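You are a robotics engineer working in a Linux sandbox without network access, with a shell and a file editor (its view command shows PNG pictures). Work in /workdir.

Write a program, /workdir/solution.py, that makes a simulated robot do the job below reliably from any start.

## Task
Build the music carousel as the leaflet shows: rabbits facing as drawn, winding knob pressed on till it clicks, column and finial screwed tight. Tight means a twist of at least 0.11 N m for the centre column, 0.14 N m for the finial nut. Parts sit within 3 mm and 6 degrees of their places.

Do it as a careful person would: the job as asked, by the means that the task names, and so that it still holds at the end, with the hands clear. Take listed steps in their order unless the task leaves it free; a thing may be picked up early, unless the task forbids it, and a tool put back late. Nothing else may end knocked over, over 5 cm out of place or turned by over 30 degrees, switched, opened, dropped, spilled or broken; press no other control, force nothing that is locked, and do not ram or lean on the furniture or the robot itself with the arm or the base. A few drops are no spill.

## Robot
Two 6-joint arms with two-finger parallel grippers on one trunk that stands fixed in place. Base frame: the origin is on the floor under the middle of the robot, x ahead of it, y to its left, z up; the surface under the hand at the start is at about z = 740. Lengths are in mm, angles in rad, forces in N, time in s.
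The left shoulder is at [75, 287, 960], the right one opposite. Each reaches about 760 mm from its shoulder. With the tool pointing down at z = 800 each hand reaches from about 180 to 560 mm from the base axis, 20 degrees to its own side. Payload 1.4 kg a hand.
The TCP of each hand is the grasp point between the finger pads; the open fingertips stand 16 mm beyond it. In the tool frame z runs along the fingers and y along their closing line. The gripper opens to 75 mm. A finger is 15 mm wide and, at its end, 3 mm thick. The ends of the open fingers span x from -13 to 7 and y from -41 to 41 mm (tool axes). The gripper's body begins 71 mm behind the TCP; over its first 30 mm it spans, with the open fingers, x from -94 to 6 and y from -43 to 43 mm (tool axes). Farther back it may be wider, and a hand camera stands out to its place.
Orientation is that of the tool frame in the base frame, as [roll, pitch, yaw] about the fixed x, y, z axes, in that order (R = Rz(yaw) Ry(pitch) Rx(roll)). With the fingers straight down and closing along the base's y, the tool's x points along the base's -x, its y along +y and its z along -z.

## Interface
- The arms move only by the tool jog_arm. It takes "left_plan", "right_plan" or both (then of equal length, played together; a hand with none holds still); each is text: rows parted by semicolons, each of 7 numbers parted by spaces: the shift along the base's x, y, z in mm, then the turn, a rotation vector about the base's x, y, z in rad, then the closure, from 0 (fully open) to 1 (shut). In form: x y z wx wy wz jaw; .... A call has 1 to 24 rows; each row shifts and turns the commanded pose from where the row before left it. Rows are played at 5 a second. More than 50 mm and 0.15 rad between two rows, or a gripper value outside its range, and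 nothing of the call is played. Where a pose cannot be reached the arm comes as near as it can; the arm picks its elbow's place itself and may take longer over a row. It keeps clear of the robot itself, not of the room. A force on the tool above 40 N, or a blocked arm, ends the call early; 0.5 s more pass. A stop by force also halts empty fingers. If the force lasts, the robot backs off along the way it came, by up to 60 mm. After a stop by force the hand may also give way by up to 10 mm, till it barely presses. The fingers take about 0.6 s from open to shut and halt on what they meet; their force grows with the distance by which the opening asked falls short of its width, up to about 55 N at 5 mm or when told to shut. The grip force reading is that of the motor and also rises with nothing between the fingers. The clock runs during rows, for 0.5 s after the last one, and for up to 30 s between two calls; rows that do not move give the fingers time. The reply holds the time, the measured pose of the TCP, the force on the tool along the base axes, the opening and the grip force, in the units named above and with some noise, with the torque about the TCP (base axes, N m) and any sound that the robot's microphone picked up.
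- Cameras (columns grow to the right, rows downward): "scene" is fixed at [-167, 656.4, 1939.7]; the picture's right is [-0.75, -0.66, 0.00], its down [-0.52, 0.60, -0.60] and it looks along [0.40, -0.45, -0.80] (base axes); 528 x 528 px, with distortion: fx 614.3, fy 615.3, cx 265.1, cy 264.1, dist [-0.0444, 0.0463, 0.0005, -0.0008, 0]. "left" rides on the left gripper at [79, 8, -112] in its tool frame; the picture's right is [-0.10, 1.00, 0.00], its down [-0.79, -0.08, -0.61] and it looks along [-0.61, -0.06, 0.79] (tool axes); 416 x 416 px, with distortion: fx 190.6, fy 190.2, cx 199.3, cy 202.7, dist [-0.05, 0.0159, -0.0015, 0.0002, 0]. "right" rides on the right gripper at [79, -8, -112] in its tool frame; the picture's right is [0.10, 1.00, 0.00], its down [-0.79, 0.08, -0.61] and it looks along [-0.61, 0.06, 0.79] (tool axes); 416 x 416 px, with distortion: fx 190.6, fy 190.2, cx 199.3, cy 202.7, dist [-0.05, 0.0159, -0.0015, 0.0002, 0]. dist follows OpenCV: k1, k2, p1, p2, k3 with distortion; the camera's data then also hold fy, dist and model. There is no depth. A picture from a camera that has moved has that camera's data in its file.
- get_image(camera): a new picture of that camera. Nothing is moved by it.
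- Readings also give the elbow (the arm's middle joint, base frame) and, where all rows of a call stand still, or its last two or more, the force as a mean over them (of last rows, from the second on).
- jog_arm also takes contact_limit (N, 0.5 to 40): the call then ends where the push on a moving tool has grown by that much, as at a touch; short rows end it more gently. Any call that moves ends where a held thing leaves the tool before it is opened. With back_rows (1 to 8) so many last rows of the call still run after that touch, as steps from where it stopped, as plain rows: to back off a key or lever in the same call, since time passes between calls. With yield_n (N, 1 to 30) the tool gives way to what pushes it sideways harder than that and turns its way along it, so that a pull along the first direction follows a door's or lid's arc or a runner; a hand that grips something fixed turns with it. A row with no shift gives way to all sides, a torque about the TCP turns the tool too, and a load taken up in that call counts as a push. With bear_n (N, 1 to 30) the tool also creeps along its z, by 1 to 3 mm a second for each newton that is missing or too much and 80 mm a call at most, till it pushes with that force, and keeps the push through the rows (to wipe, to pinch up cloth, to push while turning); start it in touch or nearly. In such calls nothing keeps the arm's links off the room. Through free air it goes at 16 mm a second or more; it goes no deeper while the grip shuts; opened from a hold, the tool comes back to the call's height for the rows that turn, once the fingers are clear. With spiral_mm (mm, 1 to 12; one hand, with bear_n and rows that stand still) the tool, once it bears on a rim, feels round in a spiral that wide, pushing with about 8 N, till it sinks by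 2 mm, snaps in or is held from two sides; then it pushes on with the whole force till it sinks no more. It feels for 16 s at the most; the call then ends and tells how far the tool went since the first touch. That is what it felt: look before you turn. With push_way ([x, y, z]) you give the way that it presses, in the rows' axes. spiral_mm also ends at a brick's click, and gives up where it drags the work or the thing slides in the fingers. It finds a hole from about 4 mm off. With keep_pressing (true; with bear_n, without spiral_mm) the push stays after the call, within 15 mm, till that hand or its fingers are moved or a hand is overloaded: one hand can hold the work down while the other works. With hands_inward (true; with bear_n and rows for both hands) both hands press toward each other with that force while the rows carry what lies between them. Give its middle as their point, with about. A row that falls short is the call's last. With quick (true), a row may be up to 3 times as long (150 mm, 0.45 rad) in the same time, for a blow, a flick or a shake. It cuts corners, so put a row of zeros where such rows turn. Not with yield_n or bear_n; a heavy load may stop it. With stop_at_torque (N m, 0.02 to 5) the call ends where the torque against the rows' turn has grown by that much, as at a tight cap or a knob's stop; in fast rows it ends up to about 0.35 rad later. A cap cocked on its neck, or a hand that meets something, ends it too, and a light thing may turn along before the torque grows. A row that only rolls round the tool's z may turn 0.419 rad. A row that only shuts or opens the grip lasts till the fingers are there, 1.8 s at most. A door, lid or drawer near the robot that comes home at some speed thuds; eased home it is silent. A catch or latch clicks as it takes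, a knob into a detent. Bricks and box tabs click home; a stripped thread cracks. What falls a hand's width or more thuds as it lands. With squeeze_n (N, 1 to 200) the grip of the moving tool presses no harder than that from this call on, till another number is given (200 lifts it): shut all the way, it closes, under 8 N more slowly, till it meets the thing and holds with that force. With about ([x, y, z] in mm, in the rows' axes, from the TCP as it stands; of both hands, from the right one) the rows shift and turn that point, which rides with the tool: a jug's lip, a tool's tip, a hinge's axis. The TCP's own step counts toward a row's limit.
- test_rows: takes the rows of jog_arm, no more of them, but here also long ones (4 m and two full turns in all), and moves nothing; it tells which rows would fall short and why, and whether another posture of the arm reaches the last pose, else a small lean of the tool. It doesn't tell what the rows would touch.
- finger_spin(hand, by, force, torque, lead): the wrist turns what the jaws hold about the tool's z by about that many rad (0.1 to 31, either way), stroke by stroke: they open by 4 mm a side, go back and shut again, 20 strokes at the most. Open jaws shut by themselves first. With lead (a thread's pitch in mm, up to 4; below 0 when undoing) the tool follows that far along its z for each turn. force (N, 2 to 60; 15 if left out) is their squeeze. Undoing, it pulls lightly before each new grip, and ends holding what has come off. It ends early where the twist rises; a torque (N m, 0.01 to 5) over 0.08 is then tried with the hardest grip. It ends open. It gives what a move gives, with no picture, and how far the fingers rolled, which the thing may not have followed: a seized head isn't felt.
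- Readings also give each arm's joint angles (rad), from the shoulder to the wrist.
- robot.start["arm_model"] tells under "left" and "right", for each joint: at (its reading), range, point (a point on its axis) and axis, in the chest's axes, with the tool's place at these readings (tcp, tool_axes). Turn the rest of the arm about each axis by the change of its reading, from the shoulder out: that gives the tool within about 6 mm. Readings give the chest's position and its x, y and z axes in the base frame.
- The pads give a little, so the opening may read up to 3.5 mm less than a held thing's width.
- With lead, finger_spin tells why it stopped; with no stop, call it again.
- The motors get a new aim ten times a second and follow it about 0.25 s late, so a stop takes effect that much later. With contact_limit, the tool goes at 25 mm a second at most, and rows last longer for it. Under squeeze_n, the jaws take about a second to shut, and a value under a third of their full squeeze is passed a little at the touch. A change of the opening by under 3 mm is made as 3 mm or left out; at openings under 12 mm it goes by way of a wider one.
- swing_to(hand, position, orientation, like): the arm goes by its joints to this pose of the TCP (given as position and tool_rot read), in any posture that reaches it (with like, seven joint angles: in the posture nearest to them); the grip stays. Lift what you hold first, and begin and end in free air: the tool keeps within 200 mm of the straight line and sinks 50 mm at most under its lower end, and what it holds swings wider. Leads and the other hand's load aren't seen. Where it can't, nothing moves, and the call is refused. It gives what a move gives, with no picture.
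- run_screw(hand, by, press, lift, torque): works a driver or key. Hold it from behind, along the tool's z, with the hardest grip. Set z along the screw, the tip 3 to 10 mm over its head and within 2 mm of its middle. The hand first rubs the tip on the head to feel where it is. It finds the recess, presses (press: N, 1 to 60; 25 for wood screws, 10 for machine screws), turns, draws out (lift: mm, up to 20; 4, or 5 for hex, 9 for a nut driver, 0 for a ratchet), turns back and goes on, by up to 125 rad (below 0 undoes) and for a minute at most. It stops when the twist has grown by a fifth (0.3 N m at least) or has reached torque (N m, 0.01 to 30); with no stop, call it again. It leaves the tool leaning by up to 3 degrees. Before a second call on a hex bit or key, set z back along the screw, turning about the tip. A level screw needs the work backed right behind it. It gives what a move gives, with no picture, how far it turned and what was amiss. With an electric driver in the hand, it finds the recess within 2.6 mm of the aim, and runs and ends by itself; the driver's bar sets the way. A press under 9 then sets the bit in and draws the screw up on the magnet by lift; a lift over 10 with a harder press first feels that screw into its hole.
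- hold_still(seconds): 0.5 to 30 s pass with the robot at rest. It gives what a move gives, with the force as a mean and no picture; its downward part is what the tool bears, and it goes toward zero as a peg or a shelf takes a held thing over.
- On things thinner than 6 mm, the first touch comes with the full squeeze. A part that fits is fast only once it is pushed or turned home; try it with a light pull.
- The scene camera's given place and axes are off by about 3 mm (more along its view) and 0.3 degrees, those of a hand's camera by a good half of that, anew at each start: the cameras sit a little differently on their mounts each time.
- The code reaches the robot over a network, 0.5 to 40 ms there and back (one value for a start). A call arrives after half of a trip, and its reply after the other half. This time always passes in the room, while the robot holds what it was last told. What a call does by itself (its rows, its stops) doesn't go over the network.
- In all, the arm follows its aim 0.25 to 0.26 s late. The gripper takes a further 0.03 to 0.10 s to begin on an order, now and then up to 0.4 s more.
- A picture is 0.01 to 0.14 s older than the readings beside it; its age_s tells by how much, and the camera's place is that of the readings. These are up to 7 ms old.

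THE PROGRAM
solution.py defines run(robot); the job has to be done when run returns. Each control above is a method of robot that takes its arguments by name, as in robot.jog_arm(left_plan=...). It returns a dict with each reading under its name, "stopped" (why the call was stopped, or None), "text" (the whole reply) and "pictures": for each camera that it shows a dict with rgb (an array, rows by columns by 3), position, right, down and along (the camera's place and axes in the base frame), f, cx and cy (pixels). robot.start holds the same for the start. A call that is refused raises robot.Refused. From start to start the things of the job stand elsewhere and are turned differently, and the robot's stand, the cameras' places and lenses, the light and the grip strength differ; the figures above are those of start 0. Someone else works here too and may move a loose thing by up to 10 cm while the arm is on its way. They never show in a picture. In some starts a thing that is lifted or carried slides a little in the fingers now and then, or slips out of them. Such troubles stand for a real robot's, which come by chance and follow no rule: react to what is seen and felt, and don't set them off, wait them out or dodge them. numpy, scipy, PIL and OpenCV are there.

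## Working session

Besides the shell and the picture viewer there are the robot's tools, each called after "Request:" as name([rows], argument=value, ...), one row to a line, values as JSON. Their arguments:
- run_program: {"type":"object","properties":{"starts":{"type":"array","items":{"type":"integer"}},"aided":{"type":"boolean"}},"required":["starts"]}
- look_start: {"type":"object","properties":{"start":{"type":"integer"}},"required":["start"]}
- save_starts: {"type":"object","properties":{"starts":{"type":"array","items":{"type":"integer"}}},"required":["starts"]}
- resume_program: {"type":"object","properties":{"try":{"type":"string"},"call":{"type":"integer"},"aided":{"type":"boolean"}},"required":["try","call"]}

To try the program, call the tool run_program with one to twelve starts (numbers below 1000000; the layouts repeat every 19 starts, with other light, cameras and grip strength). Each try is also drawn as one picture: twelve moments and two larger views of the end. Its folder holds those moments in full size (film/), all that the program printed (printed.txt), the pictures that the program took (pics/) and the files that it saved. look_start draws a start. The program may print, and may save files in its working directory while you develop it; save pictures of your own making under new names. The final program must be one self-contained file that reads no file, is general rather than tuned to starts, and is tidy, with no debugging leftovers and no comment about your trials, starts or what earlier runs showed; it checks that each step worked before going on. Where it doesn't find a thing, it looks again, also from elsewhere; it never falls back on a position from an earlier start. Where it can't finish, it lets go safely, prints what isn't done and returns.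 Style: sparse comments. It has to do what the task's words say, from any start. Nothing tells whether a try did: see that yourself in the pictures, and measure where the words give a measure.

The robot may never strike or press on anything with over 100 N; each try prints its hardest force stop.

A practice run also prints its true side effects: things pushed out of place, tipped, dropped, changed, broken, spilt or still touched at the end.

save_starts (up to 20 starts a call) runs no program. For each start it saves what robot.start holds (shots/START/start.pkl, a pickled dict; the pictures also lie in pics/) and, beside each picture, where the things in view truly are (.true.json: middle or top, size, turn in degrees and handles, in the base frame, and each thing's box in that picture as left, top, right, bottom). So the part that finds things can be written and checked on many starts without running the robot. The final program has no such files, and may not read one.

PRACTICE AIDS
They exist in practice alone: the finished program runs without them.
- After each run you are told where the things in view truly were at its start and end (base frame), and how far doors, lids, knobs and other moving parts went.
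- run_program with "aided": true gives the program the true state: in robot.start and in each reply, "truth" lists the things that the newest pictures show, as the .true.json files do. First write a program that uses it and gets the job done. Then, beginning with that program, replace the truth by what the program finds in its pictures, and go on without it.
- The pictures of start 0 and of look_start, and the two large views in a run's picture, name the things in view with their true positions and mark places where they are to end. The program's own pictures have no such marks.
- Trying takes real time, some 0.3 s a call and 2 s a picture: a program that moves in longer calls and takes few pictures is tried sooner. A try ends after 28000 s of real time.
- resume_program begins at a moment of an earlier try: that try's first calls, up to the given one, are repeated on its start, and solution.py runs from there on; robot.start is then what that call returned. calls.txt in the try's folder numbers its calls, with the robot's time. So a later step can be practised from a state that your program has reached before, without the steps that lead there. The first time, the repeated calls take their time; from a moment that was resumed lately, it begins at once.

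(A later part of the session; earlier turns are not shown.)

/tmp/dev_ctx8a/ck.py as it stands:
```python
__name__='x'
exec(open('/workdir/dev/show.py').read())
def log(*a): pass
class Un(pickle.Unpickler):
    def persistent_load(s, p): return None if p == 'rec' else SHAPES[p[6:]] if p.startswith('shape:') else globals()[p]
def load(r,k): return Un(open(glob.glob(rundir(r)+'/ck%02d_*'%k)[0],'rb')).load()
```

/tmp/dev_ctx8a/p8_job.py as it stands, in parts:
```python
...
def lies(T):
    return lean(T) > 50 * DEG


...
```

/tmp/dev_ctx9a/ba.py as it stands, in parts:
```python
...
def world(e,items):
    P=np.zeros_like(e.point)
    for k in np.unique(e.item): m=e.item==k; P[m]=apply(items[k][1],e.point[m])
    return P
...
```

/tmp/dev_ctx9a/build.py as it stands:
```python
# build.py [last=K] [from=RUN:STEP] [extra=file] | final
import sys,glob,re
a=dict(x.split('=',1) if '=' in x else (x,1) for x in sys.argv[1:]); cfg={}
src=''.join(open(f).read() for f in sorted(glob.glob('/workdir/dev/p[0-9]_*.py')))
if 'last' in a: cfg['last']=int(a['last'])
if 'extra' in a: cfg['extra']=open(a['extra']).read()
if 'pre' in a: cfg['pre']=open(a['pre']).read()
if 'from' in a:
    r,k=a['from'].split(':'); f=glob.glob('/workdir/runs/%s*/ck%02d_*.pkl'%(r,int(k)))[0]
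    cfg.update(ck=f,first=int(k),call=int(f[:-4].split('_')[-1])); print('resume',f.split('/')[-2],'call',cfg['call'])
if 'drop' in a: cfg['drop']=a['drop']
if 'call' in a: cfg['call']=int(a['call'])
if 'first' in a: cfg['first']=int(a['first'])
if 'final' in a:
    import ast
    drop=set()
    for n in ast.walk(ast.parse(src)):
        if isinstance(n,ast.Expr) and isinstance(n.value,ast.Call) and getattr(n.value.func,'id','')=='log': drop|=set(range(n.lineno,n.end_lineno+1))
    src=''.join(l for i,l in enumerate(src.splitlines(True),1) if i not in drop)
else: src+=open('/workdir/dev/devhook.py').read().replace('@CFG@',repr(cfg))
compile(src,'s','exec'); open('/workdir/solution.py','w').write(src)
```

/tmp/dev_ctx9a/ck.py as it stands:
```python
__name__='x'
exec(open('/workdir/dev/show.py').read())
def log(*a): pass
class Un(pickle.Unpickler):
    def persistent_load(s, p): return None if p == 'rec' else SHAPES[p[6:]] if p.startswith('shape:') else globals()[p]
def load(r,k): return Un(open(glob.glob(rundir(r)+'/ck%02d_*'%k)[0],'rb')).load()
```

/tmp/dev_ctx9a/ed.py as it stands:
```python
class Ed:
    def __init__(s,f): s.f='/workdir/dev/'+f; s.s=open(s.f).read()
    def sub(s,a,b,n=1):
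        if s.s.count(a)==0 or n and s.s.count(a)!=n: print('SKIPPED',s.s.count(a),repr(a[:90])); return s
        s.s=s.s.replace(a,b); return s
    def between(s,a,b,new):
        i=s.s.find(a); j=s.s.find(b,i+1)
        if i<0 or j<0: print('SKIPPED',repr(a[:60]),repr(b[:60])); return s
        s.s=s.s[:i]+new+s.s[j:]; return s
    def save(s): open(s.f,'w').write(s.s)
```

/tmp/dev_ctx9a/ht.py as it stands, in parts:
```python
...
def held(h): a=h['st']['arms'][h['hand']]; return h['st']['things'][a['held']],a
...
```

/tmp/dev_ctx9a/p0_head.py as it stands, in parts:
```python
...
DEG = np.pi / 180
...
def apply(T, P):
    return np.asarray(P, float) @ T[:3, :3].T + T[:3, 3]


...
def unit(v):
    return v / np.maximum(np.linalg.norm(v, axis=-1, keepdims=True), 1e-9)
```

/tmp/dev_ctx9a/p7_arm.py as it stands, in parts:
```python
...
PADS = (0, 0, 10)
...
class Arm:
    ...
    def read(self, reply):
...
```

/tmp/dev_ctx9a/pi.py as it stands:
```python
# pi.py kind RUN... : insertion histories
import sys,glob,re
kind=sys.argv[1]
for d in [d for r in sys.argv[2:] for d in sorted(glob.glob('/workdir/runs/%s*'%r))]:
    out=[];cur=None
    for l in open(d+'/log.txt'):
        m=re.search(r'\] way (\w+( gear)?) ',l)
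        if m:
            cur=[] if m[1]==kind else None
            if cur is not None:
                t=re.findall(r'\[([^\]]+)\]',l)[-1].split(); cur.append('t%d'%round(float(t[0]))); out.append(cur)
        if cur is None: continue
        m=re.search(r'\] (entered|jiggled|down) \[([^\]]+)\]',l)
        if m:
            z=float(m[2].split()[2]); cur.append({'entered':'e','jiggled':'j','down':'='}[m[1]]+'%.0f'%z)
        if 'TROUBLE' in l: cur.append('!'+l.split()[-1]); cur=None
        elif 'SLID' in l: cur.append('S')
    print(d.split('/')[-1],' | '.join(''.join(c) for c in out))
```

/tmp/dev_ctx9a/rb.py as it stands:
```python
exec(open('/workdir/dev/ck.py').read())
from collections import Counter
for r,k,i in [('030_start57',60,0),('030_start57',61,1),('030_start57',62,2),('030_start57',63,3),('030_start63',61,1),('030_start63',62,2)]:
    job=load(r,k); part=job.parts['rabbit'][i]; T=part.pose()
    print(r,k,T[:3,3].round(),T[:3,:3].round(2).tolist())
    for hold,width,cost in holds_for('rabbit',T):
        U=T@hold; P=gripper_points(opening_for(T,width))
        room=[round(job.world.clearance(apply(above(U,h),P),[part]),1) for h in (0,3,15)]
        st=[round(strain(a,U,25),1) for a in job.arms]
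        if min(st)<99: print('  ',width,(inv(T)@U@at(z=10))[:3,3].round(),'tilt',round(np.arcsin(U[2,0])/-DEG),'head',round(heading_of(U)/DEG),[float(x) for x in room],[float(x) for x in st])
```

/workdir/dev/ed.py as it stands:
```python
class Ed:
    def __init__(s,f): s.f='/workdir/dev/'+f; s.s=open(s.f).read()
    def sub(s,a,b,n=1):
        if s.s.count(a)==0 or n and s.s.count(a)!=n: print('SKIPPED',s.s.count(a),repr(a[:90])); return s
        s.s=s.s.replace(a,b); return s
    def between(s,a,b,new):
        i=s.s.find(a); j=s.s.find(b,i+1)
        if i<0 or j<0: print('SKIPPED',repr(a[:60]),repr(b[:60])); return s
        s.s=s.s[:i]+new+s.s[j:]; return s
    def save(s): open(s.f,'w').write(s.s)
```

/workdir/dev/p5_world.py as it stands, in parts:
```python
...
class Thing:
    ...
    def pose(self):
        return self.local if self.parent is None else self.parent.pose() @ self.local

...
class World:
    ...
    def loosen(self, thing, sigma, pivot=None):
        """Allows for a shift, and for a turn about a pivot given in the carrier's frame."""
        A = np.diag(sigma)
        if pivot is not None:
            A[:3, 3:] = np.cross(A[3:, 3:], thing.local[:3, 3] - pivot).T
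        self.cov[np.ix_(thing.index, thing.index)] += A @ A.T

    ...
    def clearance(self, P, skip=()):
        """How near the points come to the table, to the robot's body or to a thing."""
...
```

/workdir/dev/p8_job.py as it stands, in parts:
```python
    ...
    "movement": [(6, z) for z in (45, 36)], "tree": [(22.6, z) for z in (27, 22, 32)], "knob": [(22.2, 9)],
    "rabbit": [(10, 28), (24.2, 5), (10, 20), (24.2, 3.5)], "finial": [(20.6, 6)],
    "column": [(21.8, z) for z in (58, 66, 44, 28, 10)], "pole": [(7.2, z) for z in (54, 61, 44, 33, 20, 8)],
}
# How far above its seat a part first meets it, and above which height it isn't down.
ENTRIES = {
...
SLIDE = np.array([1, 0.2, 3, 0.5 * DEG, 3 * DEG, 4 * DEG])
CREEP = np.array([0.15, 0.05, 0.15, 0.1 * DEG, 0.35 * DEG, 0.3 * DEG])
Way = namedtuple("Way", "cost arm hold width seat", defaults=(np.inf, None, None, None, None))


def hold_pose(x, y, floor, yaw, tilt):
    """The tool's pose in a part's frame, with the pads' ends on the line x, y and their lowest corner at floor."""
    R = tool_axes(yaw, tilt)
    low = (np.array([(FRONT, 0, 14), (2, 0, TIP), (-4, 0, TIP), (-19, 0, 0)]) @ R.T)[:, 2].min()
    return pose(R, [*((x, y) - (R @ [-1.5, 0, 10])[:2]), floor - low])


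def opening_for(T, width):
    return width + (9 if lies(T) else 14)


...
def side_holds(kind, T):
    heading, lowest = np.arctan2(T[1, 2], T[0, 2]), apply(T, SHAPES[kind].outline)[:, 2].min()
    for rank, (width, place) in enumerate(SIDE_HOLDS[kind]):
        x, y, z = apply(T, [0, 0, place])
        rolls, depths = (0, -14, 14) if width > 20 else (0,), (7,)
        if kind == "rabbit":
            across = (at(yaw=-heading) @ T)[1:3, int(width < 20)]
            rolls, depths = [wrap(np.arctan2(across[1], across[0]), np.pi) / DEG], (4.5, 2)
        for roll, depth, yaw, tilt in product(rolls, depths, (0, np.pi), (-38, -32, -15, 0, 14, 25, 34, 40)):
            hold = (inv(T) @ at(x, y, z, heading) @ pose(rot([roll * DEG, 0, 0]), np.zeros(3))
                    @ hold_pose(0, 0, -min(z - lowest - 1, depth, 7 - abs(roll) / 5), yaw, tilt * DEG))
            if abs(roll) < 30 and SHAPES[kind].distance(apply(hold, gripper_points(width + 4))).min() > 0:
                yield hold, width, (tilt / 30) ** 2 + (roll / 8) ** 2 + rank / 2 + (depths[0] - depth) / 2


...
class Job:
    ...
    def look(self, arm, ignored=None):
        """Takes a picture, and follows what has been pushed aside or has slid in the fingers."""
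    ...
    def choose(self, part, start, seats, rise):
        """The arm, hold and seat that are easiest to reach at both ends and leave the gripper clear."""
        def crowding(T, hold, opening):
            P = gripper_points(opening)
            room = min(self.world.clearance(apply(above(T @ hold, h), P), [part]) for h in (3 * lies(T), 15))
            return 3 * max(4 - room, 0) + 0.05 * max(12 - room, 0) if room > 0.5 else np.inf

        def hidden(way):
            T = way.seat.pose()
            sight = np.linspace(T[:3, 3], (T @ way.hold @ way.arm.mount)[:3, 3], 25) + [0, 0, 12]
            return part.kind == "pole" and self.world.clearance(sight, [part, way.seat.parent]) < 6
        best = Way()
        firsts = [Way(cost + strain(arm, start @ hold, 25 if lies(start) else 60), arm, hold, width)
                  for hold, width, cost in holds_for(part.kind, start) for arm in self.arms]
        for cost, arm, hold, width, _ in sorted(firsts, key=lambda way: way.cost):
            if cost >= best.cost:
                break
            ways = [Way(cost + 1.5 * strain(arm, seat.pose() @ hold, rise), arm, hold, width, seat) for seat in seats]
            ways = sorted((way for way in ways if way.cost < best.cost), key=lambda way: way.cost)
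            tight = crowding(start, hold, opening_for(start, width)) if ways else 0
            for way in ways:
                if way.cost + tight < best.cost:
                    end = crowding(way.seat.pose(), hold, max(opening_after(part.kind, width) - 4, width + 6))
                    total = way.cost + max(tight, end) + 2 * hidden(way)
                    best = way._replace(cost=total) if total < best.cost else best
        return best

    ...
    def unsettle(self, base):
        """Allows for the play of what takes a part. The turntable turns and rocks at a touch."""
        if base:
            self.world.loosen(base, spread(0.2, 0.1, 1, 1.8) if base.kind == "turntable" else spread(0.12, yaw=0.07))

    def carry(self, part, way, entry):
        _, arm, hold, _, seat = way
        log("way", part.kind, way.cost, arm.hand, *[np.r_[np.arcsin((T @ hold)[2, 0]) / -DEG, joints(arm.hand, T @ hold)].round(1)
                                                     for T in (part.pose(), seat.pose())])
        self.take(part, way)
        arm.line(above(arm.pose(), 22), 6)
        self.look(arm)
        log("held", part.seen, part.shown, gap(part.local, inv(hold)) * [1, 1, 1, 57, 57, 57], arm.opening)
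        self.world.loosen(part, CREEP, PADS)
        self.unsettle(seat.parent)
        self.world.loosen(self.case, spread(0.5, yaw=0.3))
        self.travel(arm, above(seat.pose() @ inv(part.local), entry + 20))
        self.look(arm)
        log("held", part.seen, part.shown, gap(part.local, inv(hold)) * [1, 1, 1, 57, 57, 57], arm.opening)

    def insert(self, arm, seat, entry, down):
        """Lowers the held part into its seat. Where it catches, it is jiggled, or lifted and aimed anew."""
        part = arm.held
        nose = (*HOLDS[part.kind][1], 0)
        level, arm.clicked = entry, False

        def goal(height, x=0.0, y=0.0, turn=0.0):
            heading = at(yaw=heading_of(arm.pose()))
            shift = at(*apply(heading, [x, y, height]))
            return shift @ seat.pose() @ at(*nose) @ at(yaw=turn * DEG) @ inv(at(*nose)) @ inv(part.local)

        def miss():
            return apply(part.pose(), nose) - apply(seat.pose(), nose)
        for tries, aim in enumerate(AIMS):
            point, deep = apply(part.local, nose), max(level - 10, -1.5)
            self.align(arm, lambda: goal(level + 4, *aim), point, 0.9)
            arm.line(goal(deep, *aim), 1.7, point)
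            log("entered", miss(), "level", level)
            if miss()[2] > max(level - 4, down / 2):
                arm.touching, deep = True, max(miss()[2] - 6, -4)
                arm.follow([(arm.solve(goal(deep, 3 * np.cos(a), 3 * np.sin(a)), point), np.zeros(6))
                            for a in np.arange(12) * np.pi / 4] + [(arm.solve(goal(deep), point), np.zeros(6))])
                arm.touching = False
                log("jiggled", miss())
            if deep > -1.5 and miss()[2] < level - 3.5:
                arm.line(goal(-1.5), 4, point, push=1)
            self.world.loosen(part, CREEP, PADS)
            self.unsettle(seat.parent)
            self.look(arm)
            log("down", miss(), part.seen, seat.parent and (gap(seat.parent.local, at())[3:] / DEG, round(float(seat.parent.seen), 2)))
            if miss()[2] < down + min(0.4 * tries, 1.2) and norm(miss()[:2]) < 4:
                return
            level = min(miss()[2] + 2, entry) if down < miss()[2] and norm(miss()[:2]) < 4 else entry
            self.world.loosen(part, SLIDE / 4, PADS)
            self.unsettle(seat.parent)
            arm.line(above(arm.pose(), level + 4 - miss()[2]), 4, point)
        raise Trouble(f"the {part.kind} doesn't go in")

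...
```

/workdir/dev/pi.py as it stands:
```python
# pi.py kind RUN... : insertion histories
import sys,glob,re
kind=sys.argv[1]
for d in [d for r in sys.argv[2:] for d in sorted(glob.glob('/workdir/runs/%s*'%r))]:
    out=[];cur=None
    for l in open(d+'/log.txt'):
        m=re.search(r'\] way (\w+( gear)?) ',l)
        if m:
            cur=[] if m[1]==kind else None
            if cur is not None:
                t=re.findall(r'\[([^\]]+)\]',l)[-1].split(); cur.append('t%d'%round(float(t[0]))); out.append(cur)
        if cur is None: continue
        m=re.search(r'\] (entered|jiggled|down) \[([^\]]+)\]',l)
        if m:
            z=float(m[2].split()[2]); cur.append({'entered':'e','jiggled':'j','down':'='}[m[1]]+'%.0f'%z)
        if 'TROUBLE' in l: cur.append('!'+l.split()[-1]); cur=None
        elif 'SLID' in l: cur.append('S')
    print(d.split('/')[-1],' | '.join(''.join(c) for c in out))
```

```bash
cd /workdir && python dev/pi.py pole 025 029 030 | cut -c1-250; python dev/pi.py rabbit 029 | cut -c1-250; V=1 python dev/rb.py 030_start57:64:pole:0 | head -40
```

```text
025_start10 
025_start13 
025_start15 
025_start2 
025_start20 
025_start4 
025_start6 
025_start9 
029_start30 
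029_start33 t7e-1=0 | t7e2=-0 | t8e2=-1 | t0e1=-1
029_start35 t7e2=-0 | t7e-0=-1 | t7e-1=-1 | t14e1=-1
029_start36 t8!out | t7e0=-1 | t7e-1=-0 | t7e2=-0 | t0e14j15=17e16j16=17e14j15=15e-4=-9e4=8e5=7e4=6e4j5=7!in | t1e0=1
029_start37 t8e2=0 | t7e0=0 | t7e1=-2!seat
029_start38 t7e2=0 | t7e2=1 | t7e1=-4!seat
029_start41 
029_start42 t8e1=-0 | t7e-1=-0 | t8e2=1 | t0e14j15=17e15j15=16e14j14=15e13j14=14e7j7=7e-0=1!seat
029_start43 t8e-0=-0 | t7e-2=-1 | t7e8j8=10e1=-1 | t8e1=1
029_start45 t6!out | t0e5=-2 | t54e3=1 | t7e9j9=11e8j8=10e8j8=10e0=-2!seat | t0e3=-0 | t57e4=0 | t7e-1=6e5=5e6j6=6e8j10=11e5=5e4j4=5e2=3 | t7e3=-0 | t7e1=0 | t-1e1=0
029_start46 t7e1=-0 | t7e2=-0 | t7e-0=-0 | t14e-0=-0
029_start53 t1e1=-1!seat | t-7!was | t21!was | t14!fingers | t56e4=1 | t7e2=0 | t7e2=-0 | t8e1=-1 | t1e1=1
030_start57 t7!out | t7!out | t7e2=-1 | t6!out | t7e7j7=9e7j7=9e6=8e6=7e5=6e-1=-1!seat | t65e8=0 | t7e6=7e6j6=8e6j6=7e-1=-4!seat | t-1e2=2 | t60e7=0 | t7e1=-2 | t1!out | t-58Se14j14=14e14j15S=17e17j18=17e16j17=17e16j17=16e14j15=15e5=3e14j15S=16!in | 
030_start60 
030_start63 t6!out | t7e2=-1 | t7!out | t7e1=-1 | t7!out | t7e1=-1 | t0!out | t-53e11j11=11e11j11=12e11j12=12e12j12=13e11j6S=4 | t0e-0=-0
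030_start65 
029_start30 t-14e1=1 | t-14!out
029_start33 t-14e4j-0=1 | t-14e1=1 | t21e7j7=9e8j8=9e7j8=8e6j5=7e7j7=9e6j1=2 | t21e0=0
029_start35 t-14e1=1 | t21e-2=-0 | t21e1=1 | t21e3=1 | t21e-1=0
029_start36 t-14e3j-2=1 | t-14e0=1 | t21e3j-0=1 | t21e4j-0=0
029_start37 t-14e-0=0 | t-14e-1=0 | t22e-1=0 | t21e-0=0
029_start38 t-14e-0=-0 | t21e4j0=1 | t-14e-0=0 | t21e0=1
029_start41 
029_start42 t-14e3j-1=1 | t-7e0=1 | t22e-1=1 | t21e1=2
029_start43 t-14e-1=1 | t-14e0=1 | t21e-0=1 | t20e-0=0
029_start45 t-14e-1=1 | t21e4j4=5e6j6=7e6j6=8e6j6=8e9j6=7e6j6=7e8j9=10e5j5=7!in | t-14e1=2 | t21e-0=0 | t-13e4j3=5e2=3
029_start46 t-14e1=1 | t21e-0=1 | t14e4=0 | t-14e5j1=1 | t21e4=0 | t-8e0=1
029_start53 t-14e-0=1 | t-14e3=5e3j-1=1 | t22e1=0 | t21e5j1=2
030_start57:64:pole:0 [437. -84. 745.] [ 0.01  1.   -0.01] there is no way to carry the pole 10s
   7.2 [ 0.  4. 53.] tilt 14 head 33 [-2.7, -2.5, -0.3] [inf, 0.0]
   7.2 [ 0.  4. 53.] tilt 25 head 33 [-3.9, -2.4, -1.3] [inf, 0.0]
   7.2 [ 0.  4. 53.] tilt 34 head 33 [-3.9, -3.8, -1.1] [2.1, 0.0]
   7.2 [ 0.  4. 53.] tilt 40 head 33 [-3.9, -3.8, -2.0] [1.6, 0.0]
   7.2 [ 0.  4. 55.] tilt -38 head -147 [-4.0, -3.8, -3.6] [1.8, inf]
   7.2 [ 0.  4. 55.] tilt -32 head -147 [-4.0, -3.8, -3.6] [1.7, inf]
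   7.2 [ 0.  4. 55.] tilt -15 head -147 [-3.8, -3.6, -2.1] [2.9, inf]
   7.2 [ 0.  4. 60.] tilt 14 head 33 [-1.7, -2.4, 0.7] [inf, 0.0]
   7.2 [ 0.  4. 60.] tilt 25 head 33 [-2.9, -2.4, -1.2] [inf, 0.0]
   7.2 [ 0.  4. 60.] tilt 34 head 33 [-4.0, -4.0, -1.1] [2.2, 0.0]
   7.2 [ 0.  5. 60.] tilt 40 head 33 [-4.0, -4.0, -2.0] [1.6, 0.0]
   7.2 [ 0.  5. 62.] tilt -38 head -147 [-4.0, -4.0, -3.6] [1.8, inf]
   7.2 [ 0.  5. 62.] tilt -32 head -147 [-3.9, -4.0, -3.4] [1.7, inf]
   7.2 [ 0.  4. 62.] tilt -15 head -147 [-4.0, -3.6, -2.4] [3.2, inf]
   7.2 [ 0.  3. 42.] tilt 0 head 33 [-2.7, -1.1, -0.0] [inf, 0.6]
   7.2 [ 0.  3. 43.] tilt 14 head 33 [-2.4, -2.5, 0.1] [inf, 0.0]
   7.2 [ 0.  4. 43.] tilt 25 head 33 [-3.6, -2.5, -1.0] [inf, 0.0]
   7.2 [ 0.  4. 43.] tilt 34 head 33 [-3.6, -3.4, -0.9] [2.0, 0.0]
   7.2 [ 0.  4. 43.] tilt 40 head 33 [-3.6, -3.5, -2.0] [1.6, 0.0]
   7.2 [ 0.  4. 45.] tilt -38 head -147 [-3.8, -3.8, -3.9] [1.9, inf]
   7.2 [ 0.  4. 45.] tilt -32 head -147 [-3.8, -3.8, -3.9] [1.7, inf]
   7.2 [ 0.  4. 45.] tilt -15 head -147 [-3.7, -3.8, -1.7] [2.6, inf]
   7.2 [ 0.  3. 31.] tilt 0 head 33 [-2.7, -1.1, -0.0] [inf, 0.1]
   7.2 [ 0.  3. 32.] tilt 14 head 33 [-2.2, -2.5, 0.5] [inf, 0.0]
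   7.2 [ 0.  3. 32.] tilt 25 head 33 [-3.2, -2.5, -0.6] [inf, 0.0]
   7.2 [ 0.  4. 32.] tilt 34 head 33 [-3.4, -3.1, -0.7] [1.9, 0.0]
   7.2 [ 0.  4. 32.] tilt 40 head 33 [-3.4, -3.5, -1.9] [1.7, 0.0]
   7.2 [ 0.  4. 34.] tilt -38 head -147 [-4.0, -3.9, -4.0] [2.0, inf]
   7.2 [ 0.  4. 34.] tilt -32 head -147 [-3.9, -3.9, -3.8] [1.7, inf]
   7.2 [ 0.  4. 34.] tilt -15 head -147 [-3.9, -3.9, -1.3] [2.3, inf]
   7.2 [ 0.  3. 18.] tilt 0 head 33 [-2.4, -1.0, -0.0] [inf, 0.0]
   7.2 [ 0.  3. 19.] tilt 14 head 33 [-2.5, -2.4, 0.9] [inf, 0.0]
   7.2 [ 0.  3. 19.] tilt 25 head 33 [-2.9, -2.6, -0.1] [inf, 0.0]
   7.2 [ 0.  4. 19.] tilt 34 head 33 [-3.8, -2.8, -0.7] [1.9, 0.0]
   7.2 [ 0.  4. 19.] tilt 40 head 33 [-3.9, -3.9, -1.4] [1.8, 0.0]
   7.2 [ 0.  4. 21.] tilt -38 head -147 [-4.0, -4.0, -3.8] [2.3, inf]
   7.2 [ 0.  4. 21.] tilt -32 head -147 [-3.9, -3.9, -3.5] [1.9, inf]
   7.2 [ 0.  4. 21.] tilt -15 head -147 [-3.8, -3.6, -1.0] [2.2, inf]
   7.2 [0. 3. 6.] tilt 0 head 33 [-2.4, -1.0, 0.0] [inf, 0.0]
```

```bash
cd /workdir && cp -r dev /tmp/dev_ctx10a && cat > /tmp/e1.py <<'EOF'
import sys; sys.path.insert(0,'dev')
from ed import Ed
e=Ed('p8_job.py')
e.sub('''CREEP = np.array([0.15, 0.05, 0.15, 0.1 * DEG, 0.35 * DEG, 0.3 * DEG])
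''','''CREEP = np.array([0.15, 0.05, 0.15, 0.1 * DEG, 0.35 * DEG, 0.3 * DEG])
SWING = np.array([0.1, 0.05, 0.2, 0.1 * DEG, 1.5 * DEG, 0.3 * DEG])
''')
e.sub('''        """Lowers the held part into its seat. Where it catches, it is jiggled, or lifted and aimed anew."""
        part = arm.held
''','''        """Lowers the held part into its seat. Where it catches, it is jiggled, or lifted and aimed anew.
        A pole isn't jiggled, as it would swing in the fingers."""
        part, pole = arm.held, arm.held.kind == "pole"
''')
e.sub('''            if miss()[2] > max(level - 4, down / 2):
''','''            caught = miss()[2] > max(level - 4, down / 2)
            if caught and not pole:
''')
e.sub('''            self.world.loosen(part, CREEP, PADS)
            self.unsettle(seat.parent)
            self.look(arm)
            log("down"''','''            self.world.loosen(part, SWING if caught and pole else CREEP, PADS)
            self.unsettle(seat.parent)
            self.look(arm)
            log("down"''')
e.sub('''            self.world.loosen(part, SLIDE / 4, PADS)
''','''            self.world.loosen(part, SWING if pole else SLIDE / 4, PADS)
''')
e.sub('''            T = way.seat.pose()
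            sight = np.linspace(T[:3, 3], (T @ way.hold @ way.arm.mount)[:3, 3], 25) + [0, 0, 12]
            return part.kind == "pole" and self.world.clearance(sight, [part, way.seat.parent]) < 6
''','''            """How badly a pole's foot shows: behind something, or end on."""
            T, eye = way.seat.pose(), (way.hold @ way.arm.mount)[:3, 3]
            sight = apply(T, np.linspace(0, eye, 25)) + [0, 0, 12]
            return 2 * (self.world.clearance(sight, [part, way.seat.parent]) < 6) + 8 * (unit(eye)[2] > 0.94)
''')
e.sub('''                    total = way.cost + max(tight, end) + 2 * hidden(way)
''','''                    total = way.cost + max(tight, end) + (hidden(way) if part.kind == "pole" else 0)
''')
e.save()
EOF
python /tmp/e1.py; cat dev/ck.py; python - <<'EOF'
exec(open('/workdir/dev/ck.py').read())
job=load('030_start57',64)
m=job.arms[0].mount
for t in range(-28,43,7):
    h=hold_pose(0,0,50,0,t*DEG); e=(h@m)[:3,3]; print(t, e.round(), round(np.degrees(np.arccos(unit(e)[2]))))
for t in (-65,-58,-55,-50,50,56,65):
    h=hold_pose(0,0,50,0,t*DEG); e=(h@m)[:3,3]; print(t, e.round(), round(np.degrees(np.arccos(unit(e)[2]))))
EOF
```

```text
__name__='x'
exec(open('/workdir/dev/show.py').read())
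def log(*a): pass
class Un(pickle.Unpickler):
    def persistent_load(s, p): return None if p == 'rec' else SHAPES[p[6:]] if p.startswith('shape:') else globals()[p]
def load(r,k): return Un(open(glob.glob(rundir(r)+'/ck%02d_*'%k)[0],'rb')).load()
-28 [-14.   6. 202.] 4
-21 [-32.   6. 199.] 9
-14 [-49.   6. 194.] 14
-7 [-65.   6. 187.] 19
0 [-81.   6. 178.] 24
7 [-95.   6. 168.] 30
14 [-108.    6.  155.] 35
21 [-119.    6.  142.] 40
28 [-128.    6.  127.] 45
35 [-136.    6.  112.] 51
42 [-141.    6.   95.] 56
-65 [ 76.   6. 186.] 22
-58 [ 61.   6. 192.] 18
-55 [ 54.   6. 195.] 16
-50 [ 42.   6. 197.] 12
50 [-145.    6.   75.] 63
56 [-146.    6.   60.] 68
65 [-145.    6.   37.] 75
```

```bash
cd /workdir; grep -A60 "==== step 17" runs/029_start42/log.txt | grep -v settle | cut -c1-170 | head -50
```

```text
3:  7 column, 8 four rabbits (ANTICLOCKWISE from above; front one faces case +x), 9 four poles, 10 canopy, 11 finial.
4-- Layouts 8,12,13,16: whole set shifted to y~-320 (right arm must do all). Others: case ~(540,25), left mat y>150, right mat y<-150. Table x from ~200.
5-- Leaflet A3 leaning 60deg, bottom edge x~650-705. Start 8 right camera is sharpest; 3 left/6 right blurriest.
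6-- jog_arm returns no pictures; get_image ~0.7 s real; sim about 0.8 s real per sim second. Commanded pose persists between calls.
--
[535 822s] ==== step 17 mount pole real 1507
[535 822s] way pole 0.43 right [-0.  -0.2  0.7  1.6  0.9  0.  -0.2] [-0.2  0.7  0.5  1.7  1.  -0.   0.9]
[538 830s] seen pole 0.94 45.91 0.57
[541 834s] align [-0.03  0.31 -0.08]
[543 836s] grip 6.7 7.2 [-0.3   0.05 -0.25 -0.11  0.15 -0.06] 0.8
[545 838s] held 0.87 43.91 [-0.83 -0.01 -0.31 -0.   -0.32  0.  ] 6.7
[547 843s]   moved pole 9.2 20.29 28.57 [-8.16  0.97 -8.09 -0.93 -6.52 -2.43]
[547 843s] held 0.71 28.57 [-9.09  0.96 -8.41 -0.94 -6.88 -2.42] 6.7
[551 848s] align [-2.4   0.85 -1.52]
[555 852s] align [-1.94  0.68 -1.68]
[559 856s] align [-1.29  0.09 -1.2 ]
[560 860s] entered [ 1.27  0.9  14.44] level 10.4
[561 863s] jiggled [ 1.45  1.41 15.27]
[562 863s] down [ 3.48 -1.82 16.6 ] 0.66 (array([ 2.4 ,  2.18, -7.64]), 0.56)
[567 868s] align [-3.6   2.81 -2.21]
[571 872s] align [-3.68  2.52 -1.9 ]
[575 876s] align [-3.07  1.54 -1.71]
[576 880s] entered [ 1.31  1.53 15.08] level 10.4
[577 883s] jiggled [ 1.26  2.3  15.05]
[578 883s] down [ 4.55 -2.58 15.8 ] 0.62 (array([  2.91,   2.39, -16.55]), 0.57)
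[583 889s] align [-4.02  3.01 -1.31]
[587 893s] align [-2.74  0.67 -0.86]
[591 897s] align [-1.16 -1.31 -0.7 ]
[592 900s] entered [-4.3   6.99 13.87] level 10.4
[593 904s] jiggled [-7.24 10.34 13.78]
[594 904s]   stays pole 2.24 5.69 11.28 [-2.5   0.59  6.01 -0.11 -4.07 -1.91]
[594 904s] down [-6.88  7.47 14.63] 0.14 (array([  3.47,   2.15, -24.35]), 0.57)
[599 910s]   stays pole 0.05 4.39 11.0 [-1.33  0.13  6.71 -0.01 -2.8  -0.24]
[599 910s] align [ 4.9  -3.68  0.05]
```

```bash
cd /workdir && cat > /tmp/e2.py <<'EOF'
import sys; sys.path.insert(0,'dev')
from ed import Ed
e=Ed('p8_job.py')
e.sub('''    "rabbit": [(10, 28), (24.2, 5), (10, 20), (24.2, 3.5)], "finial": [(20.6, 6)],
    "column": [(21.8, z) for z in (58, 66, 44, 28, 10)], "pole": [(7.2, z) for z in (54, 61, 44, 33, 20, 8)],
''','''    "rabbit": [(10, 28), (24.2, 5), (10, 20), (24.2, 3.5)], "finial": [(20.6, 6)],
    "column": [(21.8, z) for z in (58, 66, 44, 28, 10)],
    "pole": [(7.2, z) for z in (54, 61, 44, 33, 20, 8)] + [(68, 34)],
''')
e.sub('''    return width + (9 if lies(T) else 14)
''','''    return min(width + (9 if lies(T) else 14), 75)
''')
e.sub('''        rolls, depths = (0, -14, 14) if width > 20 else (0,), (7,)
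''','''        rolls, depths, yaws, shifts = (0, -14, 14) if 20 < width < 30 else (0,), (7,), (0, np.pi), (0,)
        if width > 60:
            yaws, shifts = (-np.pi / 2, np.pi / 2), (0, -4, 4)
''')
e.sub('''        for roll, depth, yaw, tilt in product(rolls, depths, (0, np.pi), (-38, -32, -15, 0, 14, 25, 34, 40)):
''','''        for roll, depth, yaw, shift, tilt in product(rolls, depths, yaws, shifts, (-38, -32, -15, 0, 14, 25, 34, 40)):
''')
e.sub('''@ hold_pose(0, 0, -min(z - lowest - 1''','''@ hold_pose(0, shift, -min(z - lowest - 1''')
e.save()
EOF
python /tmp/e2.py; python dev/build.py; V=1 python dev/rb.py 030_start57:64:pole:0 | grep -v "  7.2" | head -40
```

```text
030_start57:64:pole:0 [437. -84. 745.] [ 0.01  1.   -0.01] (17.0 l w68 14>14 L base tray [30, -105]) (2.3 l w7 -32>57 U top tray [-115, -110]) (0.4 r w7 6>7 U turntable [35, 35]) 8s
   68 [ 1.  4. 34.] tilt -38 head -57 [-2.7, -4.0, -1.2] [inf, 1.4]
   68 [ 1.  4. 34.] tilt -32 head -57 [-1.7, -1.3, 8.3] [inf, 1.0]
   68 [ 1.  4. 34.] tilt -15 head -57 [1.4, 4.4, 9.6] [inf, 0.7]
   68 [ 2.  3. 34.] tilt 0 head -57 [1.4, 4.4, 10.6] [inf, 0.7]
   68 [ 1.  3. 34.] tilt 14 head -57 [0.3, 1.2, 3.6] [1.3, 0.9]
   68 [ 1.  3. 34.] tilt 25 head -57 [-3.8, -2.7, -1.3] [0.0, 1.1]
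   68 [ 1.  4. 34.] tilt 34 head -57 [-3.9, -3.9, -2.2] [0.0, 1.4]
   68 [ 1.  4. 34.] tilt 40 head -57 [-3.9, -3.9, -3.8] [0.1, 1.7]
   68 [-3.  4. 34.] tilt -38 head -57 [-4.1, -3.0, -0.7] [inf, 1.4]
   68 [-3.  4. 34.] tilt -32 head -57 [-1.9, -0.6, 7.4] [inf, 1.0]
   68 [-3.  4. 34.] tilt -15 head -57 [1.4, 4.4, 13.6] [inf, 0.7]
   68 [-2.  3. 34.] tilt 0 head -57 [1.4, 4.4, 14.6] [inf, 0.7]
   68 [-3.  3. 34.] tilt 14 head -57 [0.3, 3.3, 6.7] [inf, 0.9]
   68 [-3.  3. 34.] tilt 25 head -57 [-2.2, -2.3, 2.2] [0.0, 1.1]
   68 [-3.  4. 34.] tilt 34 head -57 [-3.6, -3.6, -2.2] [0.0, 1.3]
   68 [-3.  4. 34.] tilt 40 head -57 [-3.6, -3.4, -2.3] [0.1, 1.7]
   68 [ 5.  4. 34.] tilt -38 head -57 [-2.3, -3.4, -2.6] [inf, 1.3]
   68 [ 5.  4. 34.] tilt -32 head -57 [-2.6, -2.5, 4.9] [inf, 0.9]
   68 [ 5.  4. 34.] tilt -15 head -57 [1.4, 4.4, 5.6] [inf, 0.7]
   68 [ 6.  3. 34.] tilt 0 head -57 [1.4, 4.4, 6.6] [inf, 0.7]
   68 [ 5.  3. 34.] tilt 14 head -57 [-1.9, -2.3, 0.6] [0.6, 0.9]
   68 [ 5.  3. 34.] tilt 25 head -57 [-3.4, -3.4, -1.5] [0.0, 1.1]
   68 [ 5.  4. 34.] tilt 34 head -57 [-4.0, -4.0, -3.9] [0.0, 1.4]
   68 [ 5.  4. 34.] tilt 40 head -57 [-3.9, -3.9, -3.0] [0.1, 1.7]
   68 [-1.  4. 34.] tilt -38 head 123 [-6.5, -6.4, -5.4] [inf, 1.0]
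   68 [-1.  4. 34.] tilt -32 head 123 [-5.7, -4.1, -5.3] [inf, 0.9]
   68 [-1.  4. 34.] tilt -15 head 123 [-5.2, -5.0, -4.9] [inf, 0.8]
   68 [-1.  3. 34.] tilt 0 head 123 [-4.8, -5.3, -3.3] [inf, 0.8]
   68 [-1.  3. 34.] tilt 14 head 123 [-3.9, -1.9, -0.2] [inf, 1.0]
   68 [-1.  3. 34.] tilt 25 head 123 [-0.4, 2.0, 4.5] [inf, 1.3]
   68 [-1.  4. 34.] tilt 34 head 123 [-0.2, 2.8, 8.8] [inf, 1.9]
   68 [-1.  4. 34.] tilt 40 head 123 [-0.1, 2.9, 11.5] [inf, 2.6]
   68 [-5.  4. 34.] tilt -38 head 123 [-5.6, -6.3, -5.4] [inf, 1.0]
   68 [-5.  4. 34.] tilt -32 head 123 [-5.6, -4.4, -5.3] [inf, 0.9]
   68 [-5.  4. 34.] tilt -15 head 123 [-5.2, -5.0, -5.7] [inf, 0.8]
   68 [-5.  3. 34.] tilt 0 head 123 [-4.8, -4.9, -2.8] [inf, 0.8]
   68 [-5.  3. 34.] tilt 14 head 123 [-1.7, -0.3, 2.3] [inf, 1.0]
   68 [-5.  3. 34.] tilt 25 head 123 [-0.4, 2.6, 7.4] [inf, 1.4]
   68 [-5.  4. 34.] tilt 34 head 123 [-0.2, 2.8, 12.5] [inf, 2.0]
```

```bash
cd /workdir && cat > /tmp/e3.py <<'EOF'
import sys; sys.path.insert(0,'dev')
from ed import Ed
e=Ed('p8_job.py')
e.sub('''        rolls, depths, yaws, shifts = (0, -14, 14) if 20 < width < 30 else (0,), (7,), (0, np.pi), (0,)
        if width > 60:
            yaws, shifts = (-np.pi / 2, np.pi / 2), (0, -4, 4)
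''','''        rolls, depths = (0, -14, 14) if 20 < width < 30 else (0,), (7,)
        yaws = np.array([0, np.pi]) + (np.pi / 2 if width > 60 else 0)
''')
e.sub('''        for roll, depth, yaw, shift, tilt in product(rolls, depths, yaws, shifts, (-38''','''        for roll, depth, yaw, tilt in product(rolls, depths, yaws, (-38''')
e.sub('''@ hold_pose(0, shift, -min(z - lowest - 1''','''@ hold_pose(0, 0, -min(z - lowest - 1''')
e.save()
EOF
python /tmp/e3.py; python dev/build.py; python dev/rb.py 030_start57:64:pole:0; python dev/build.py final; awk 'length>120{print FILENAME": "FNR": "length}' solution.py; python -m pyflakes solution.py 2>&1 | head; wc solution.py; python dev/build.py
```

```text
030_start57:64:pole:0 [437. -84. 745.] [ 0.01  1.   -0.01] (17.0 l w68 14>14 L base tray [30, -105]) (2.3 l w7 -32>57 U top tray [-115, -110]) (0.4 r w7 6>7 U turntable [35, 35]) 6s
solution.py: 1700: 121
python3.13: No module named pyflakes
 1885 11925 92257 solution.py
```

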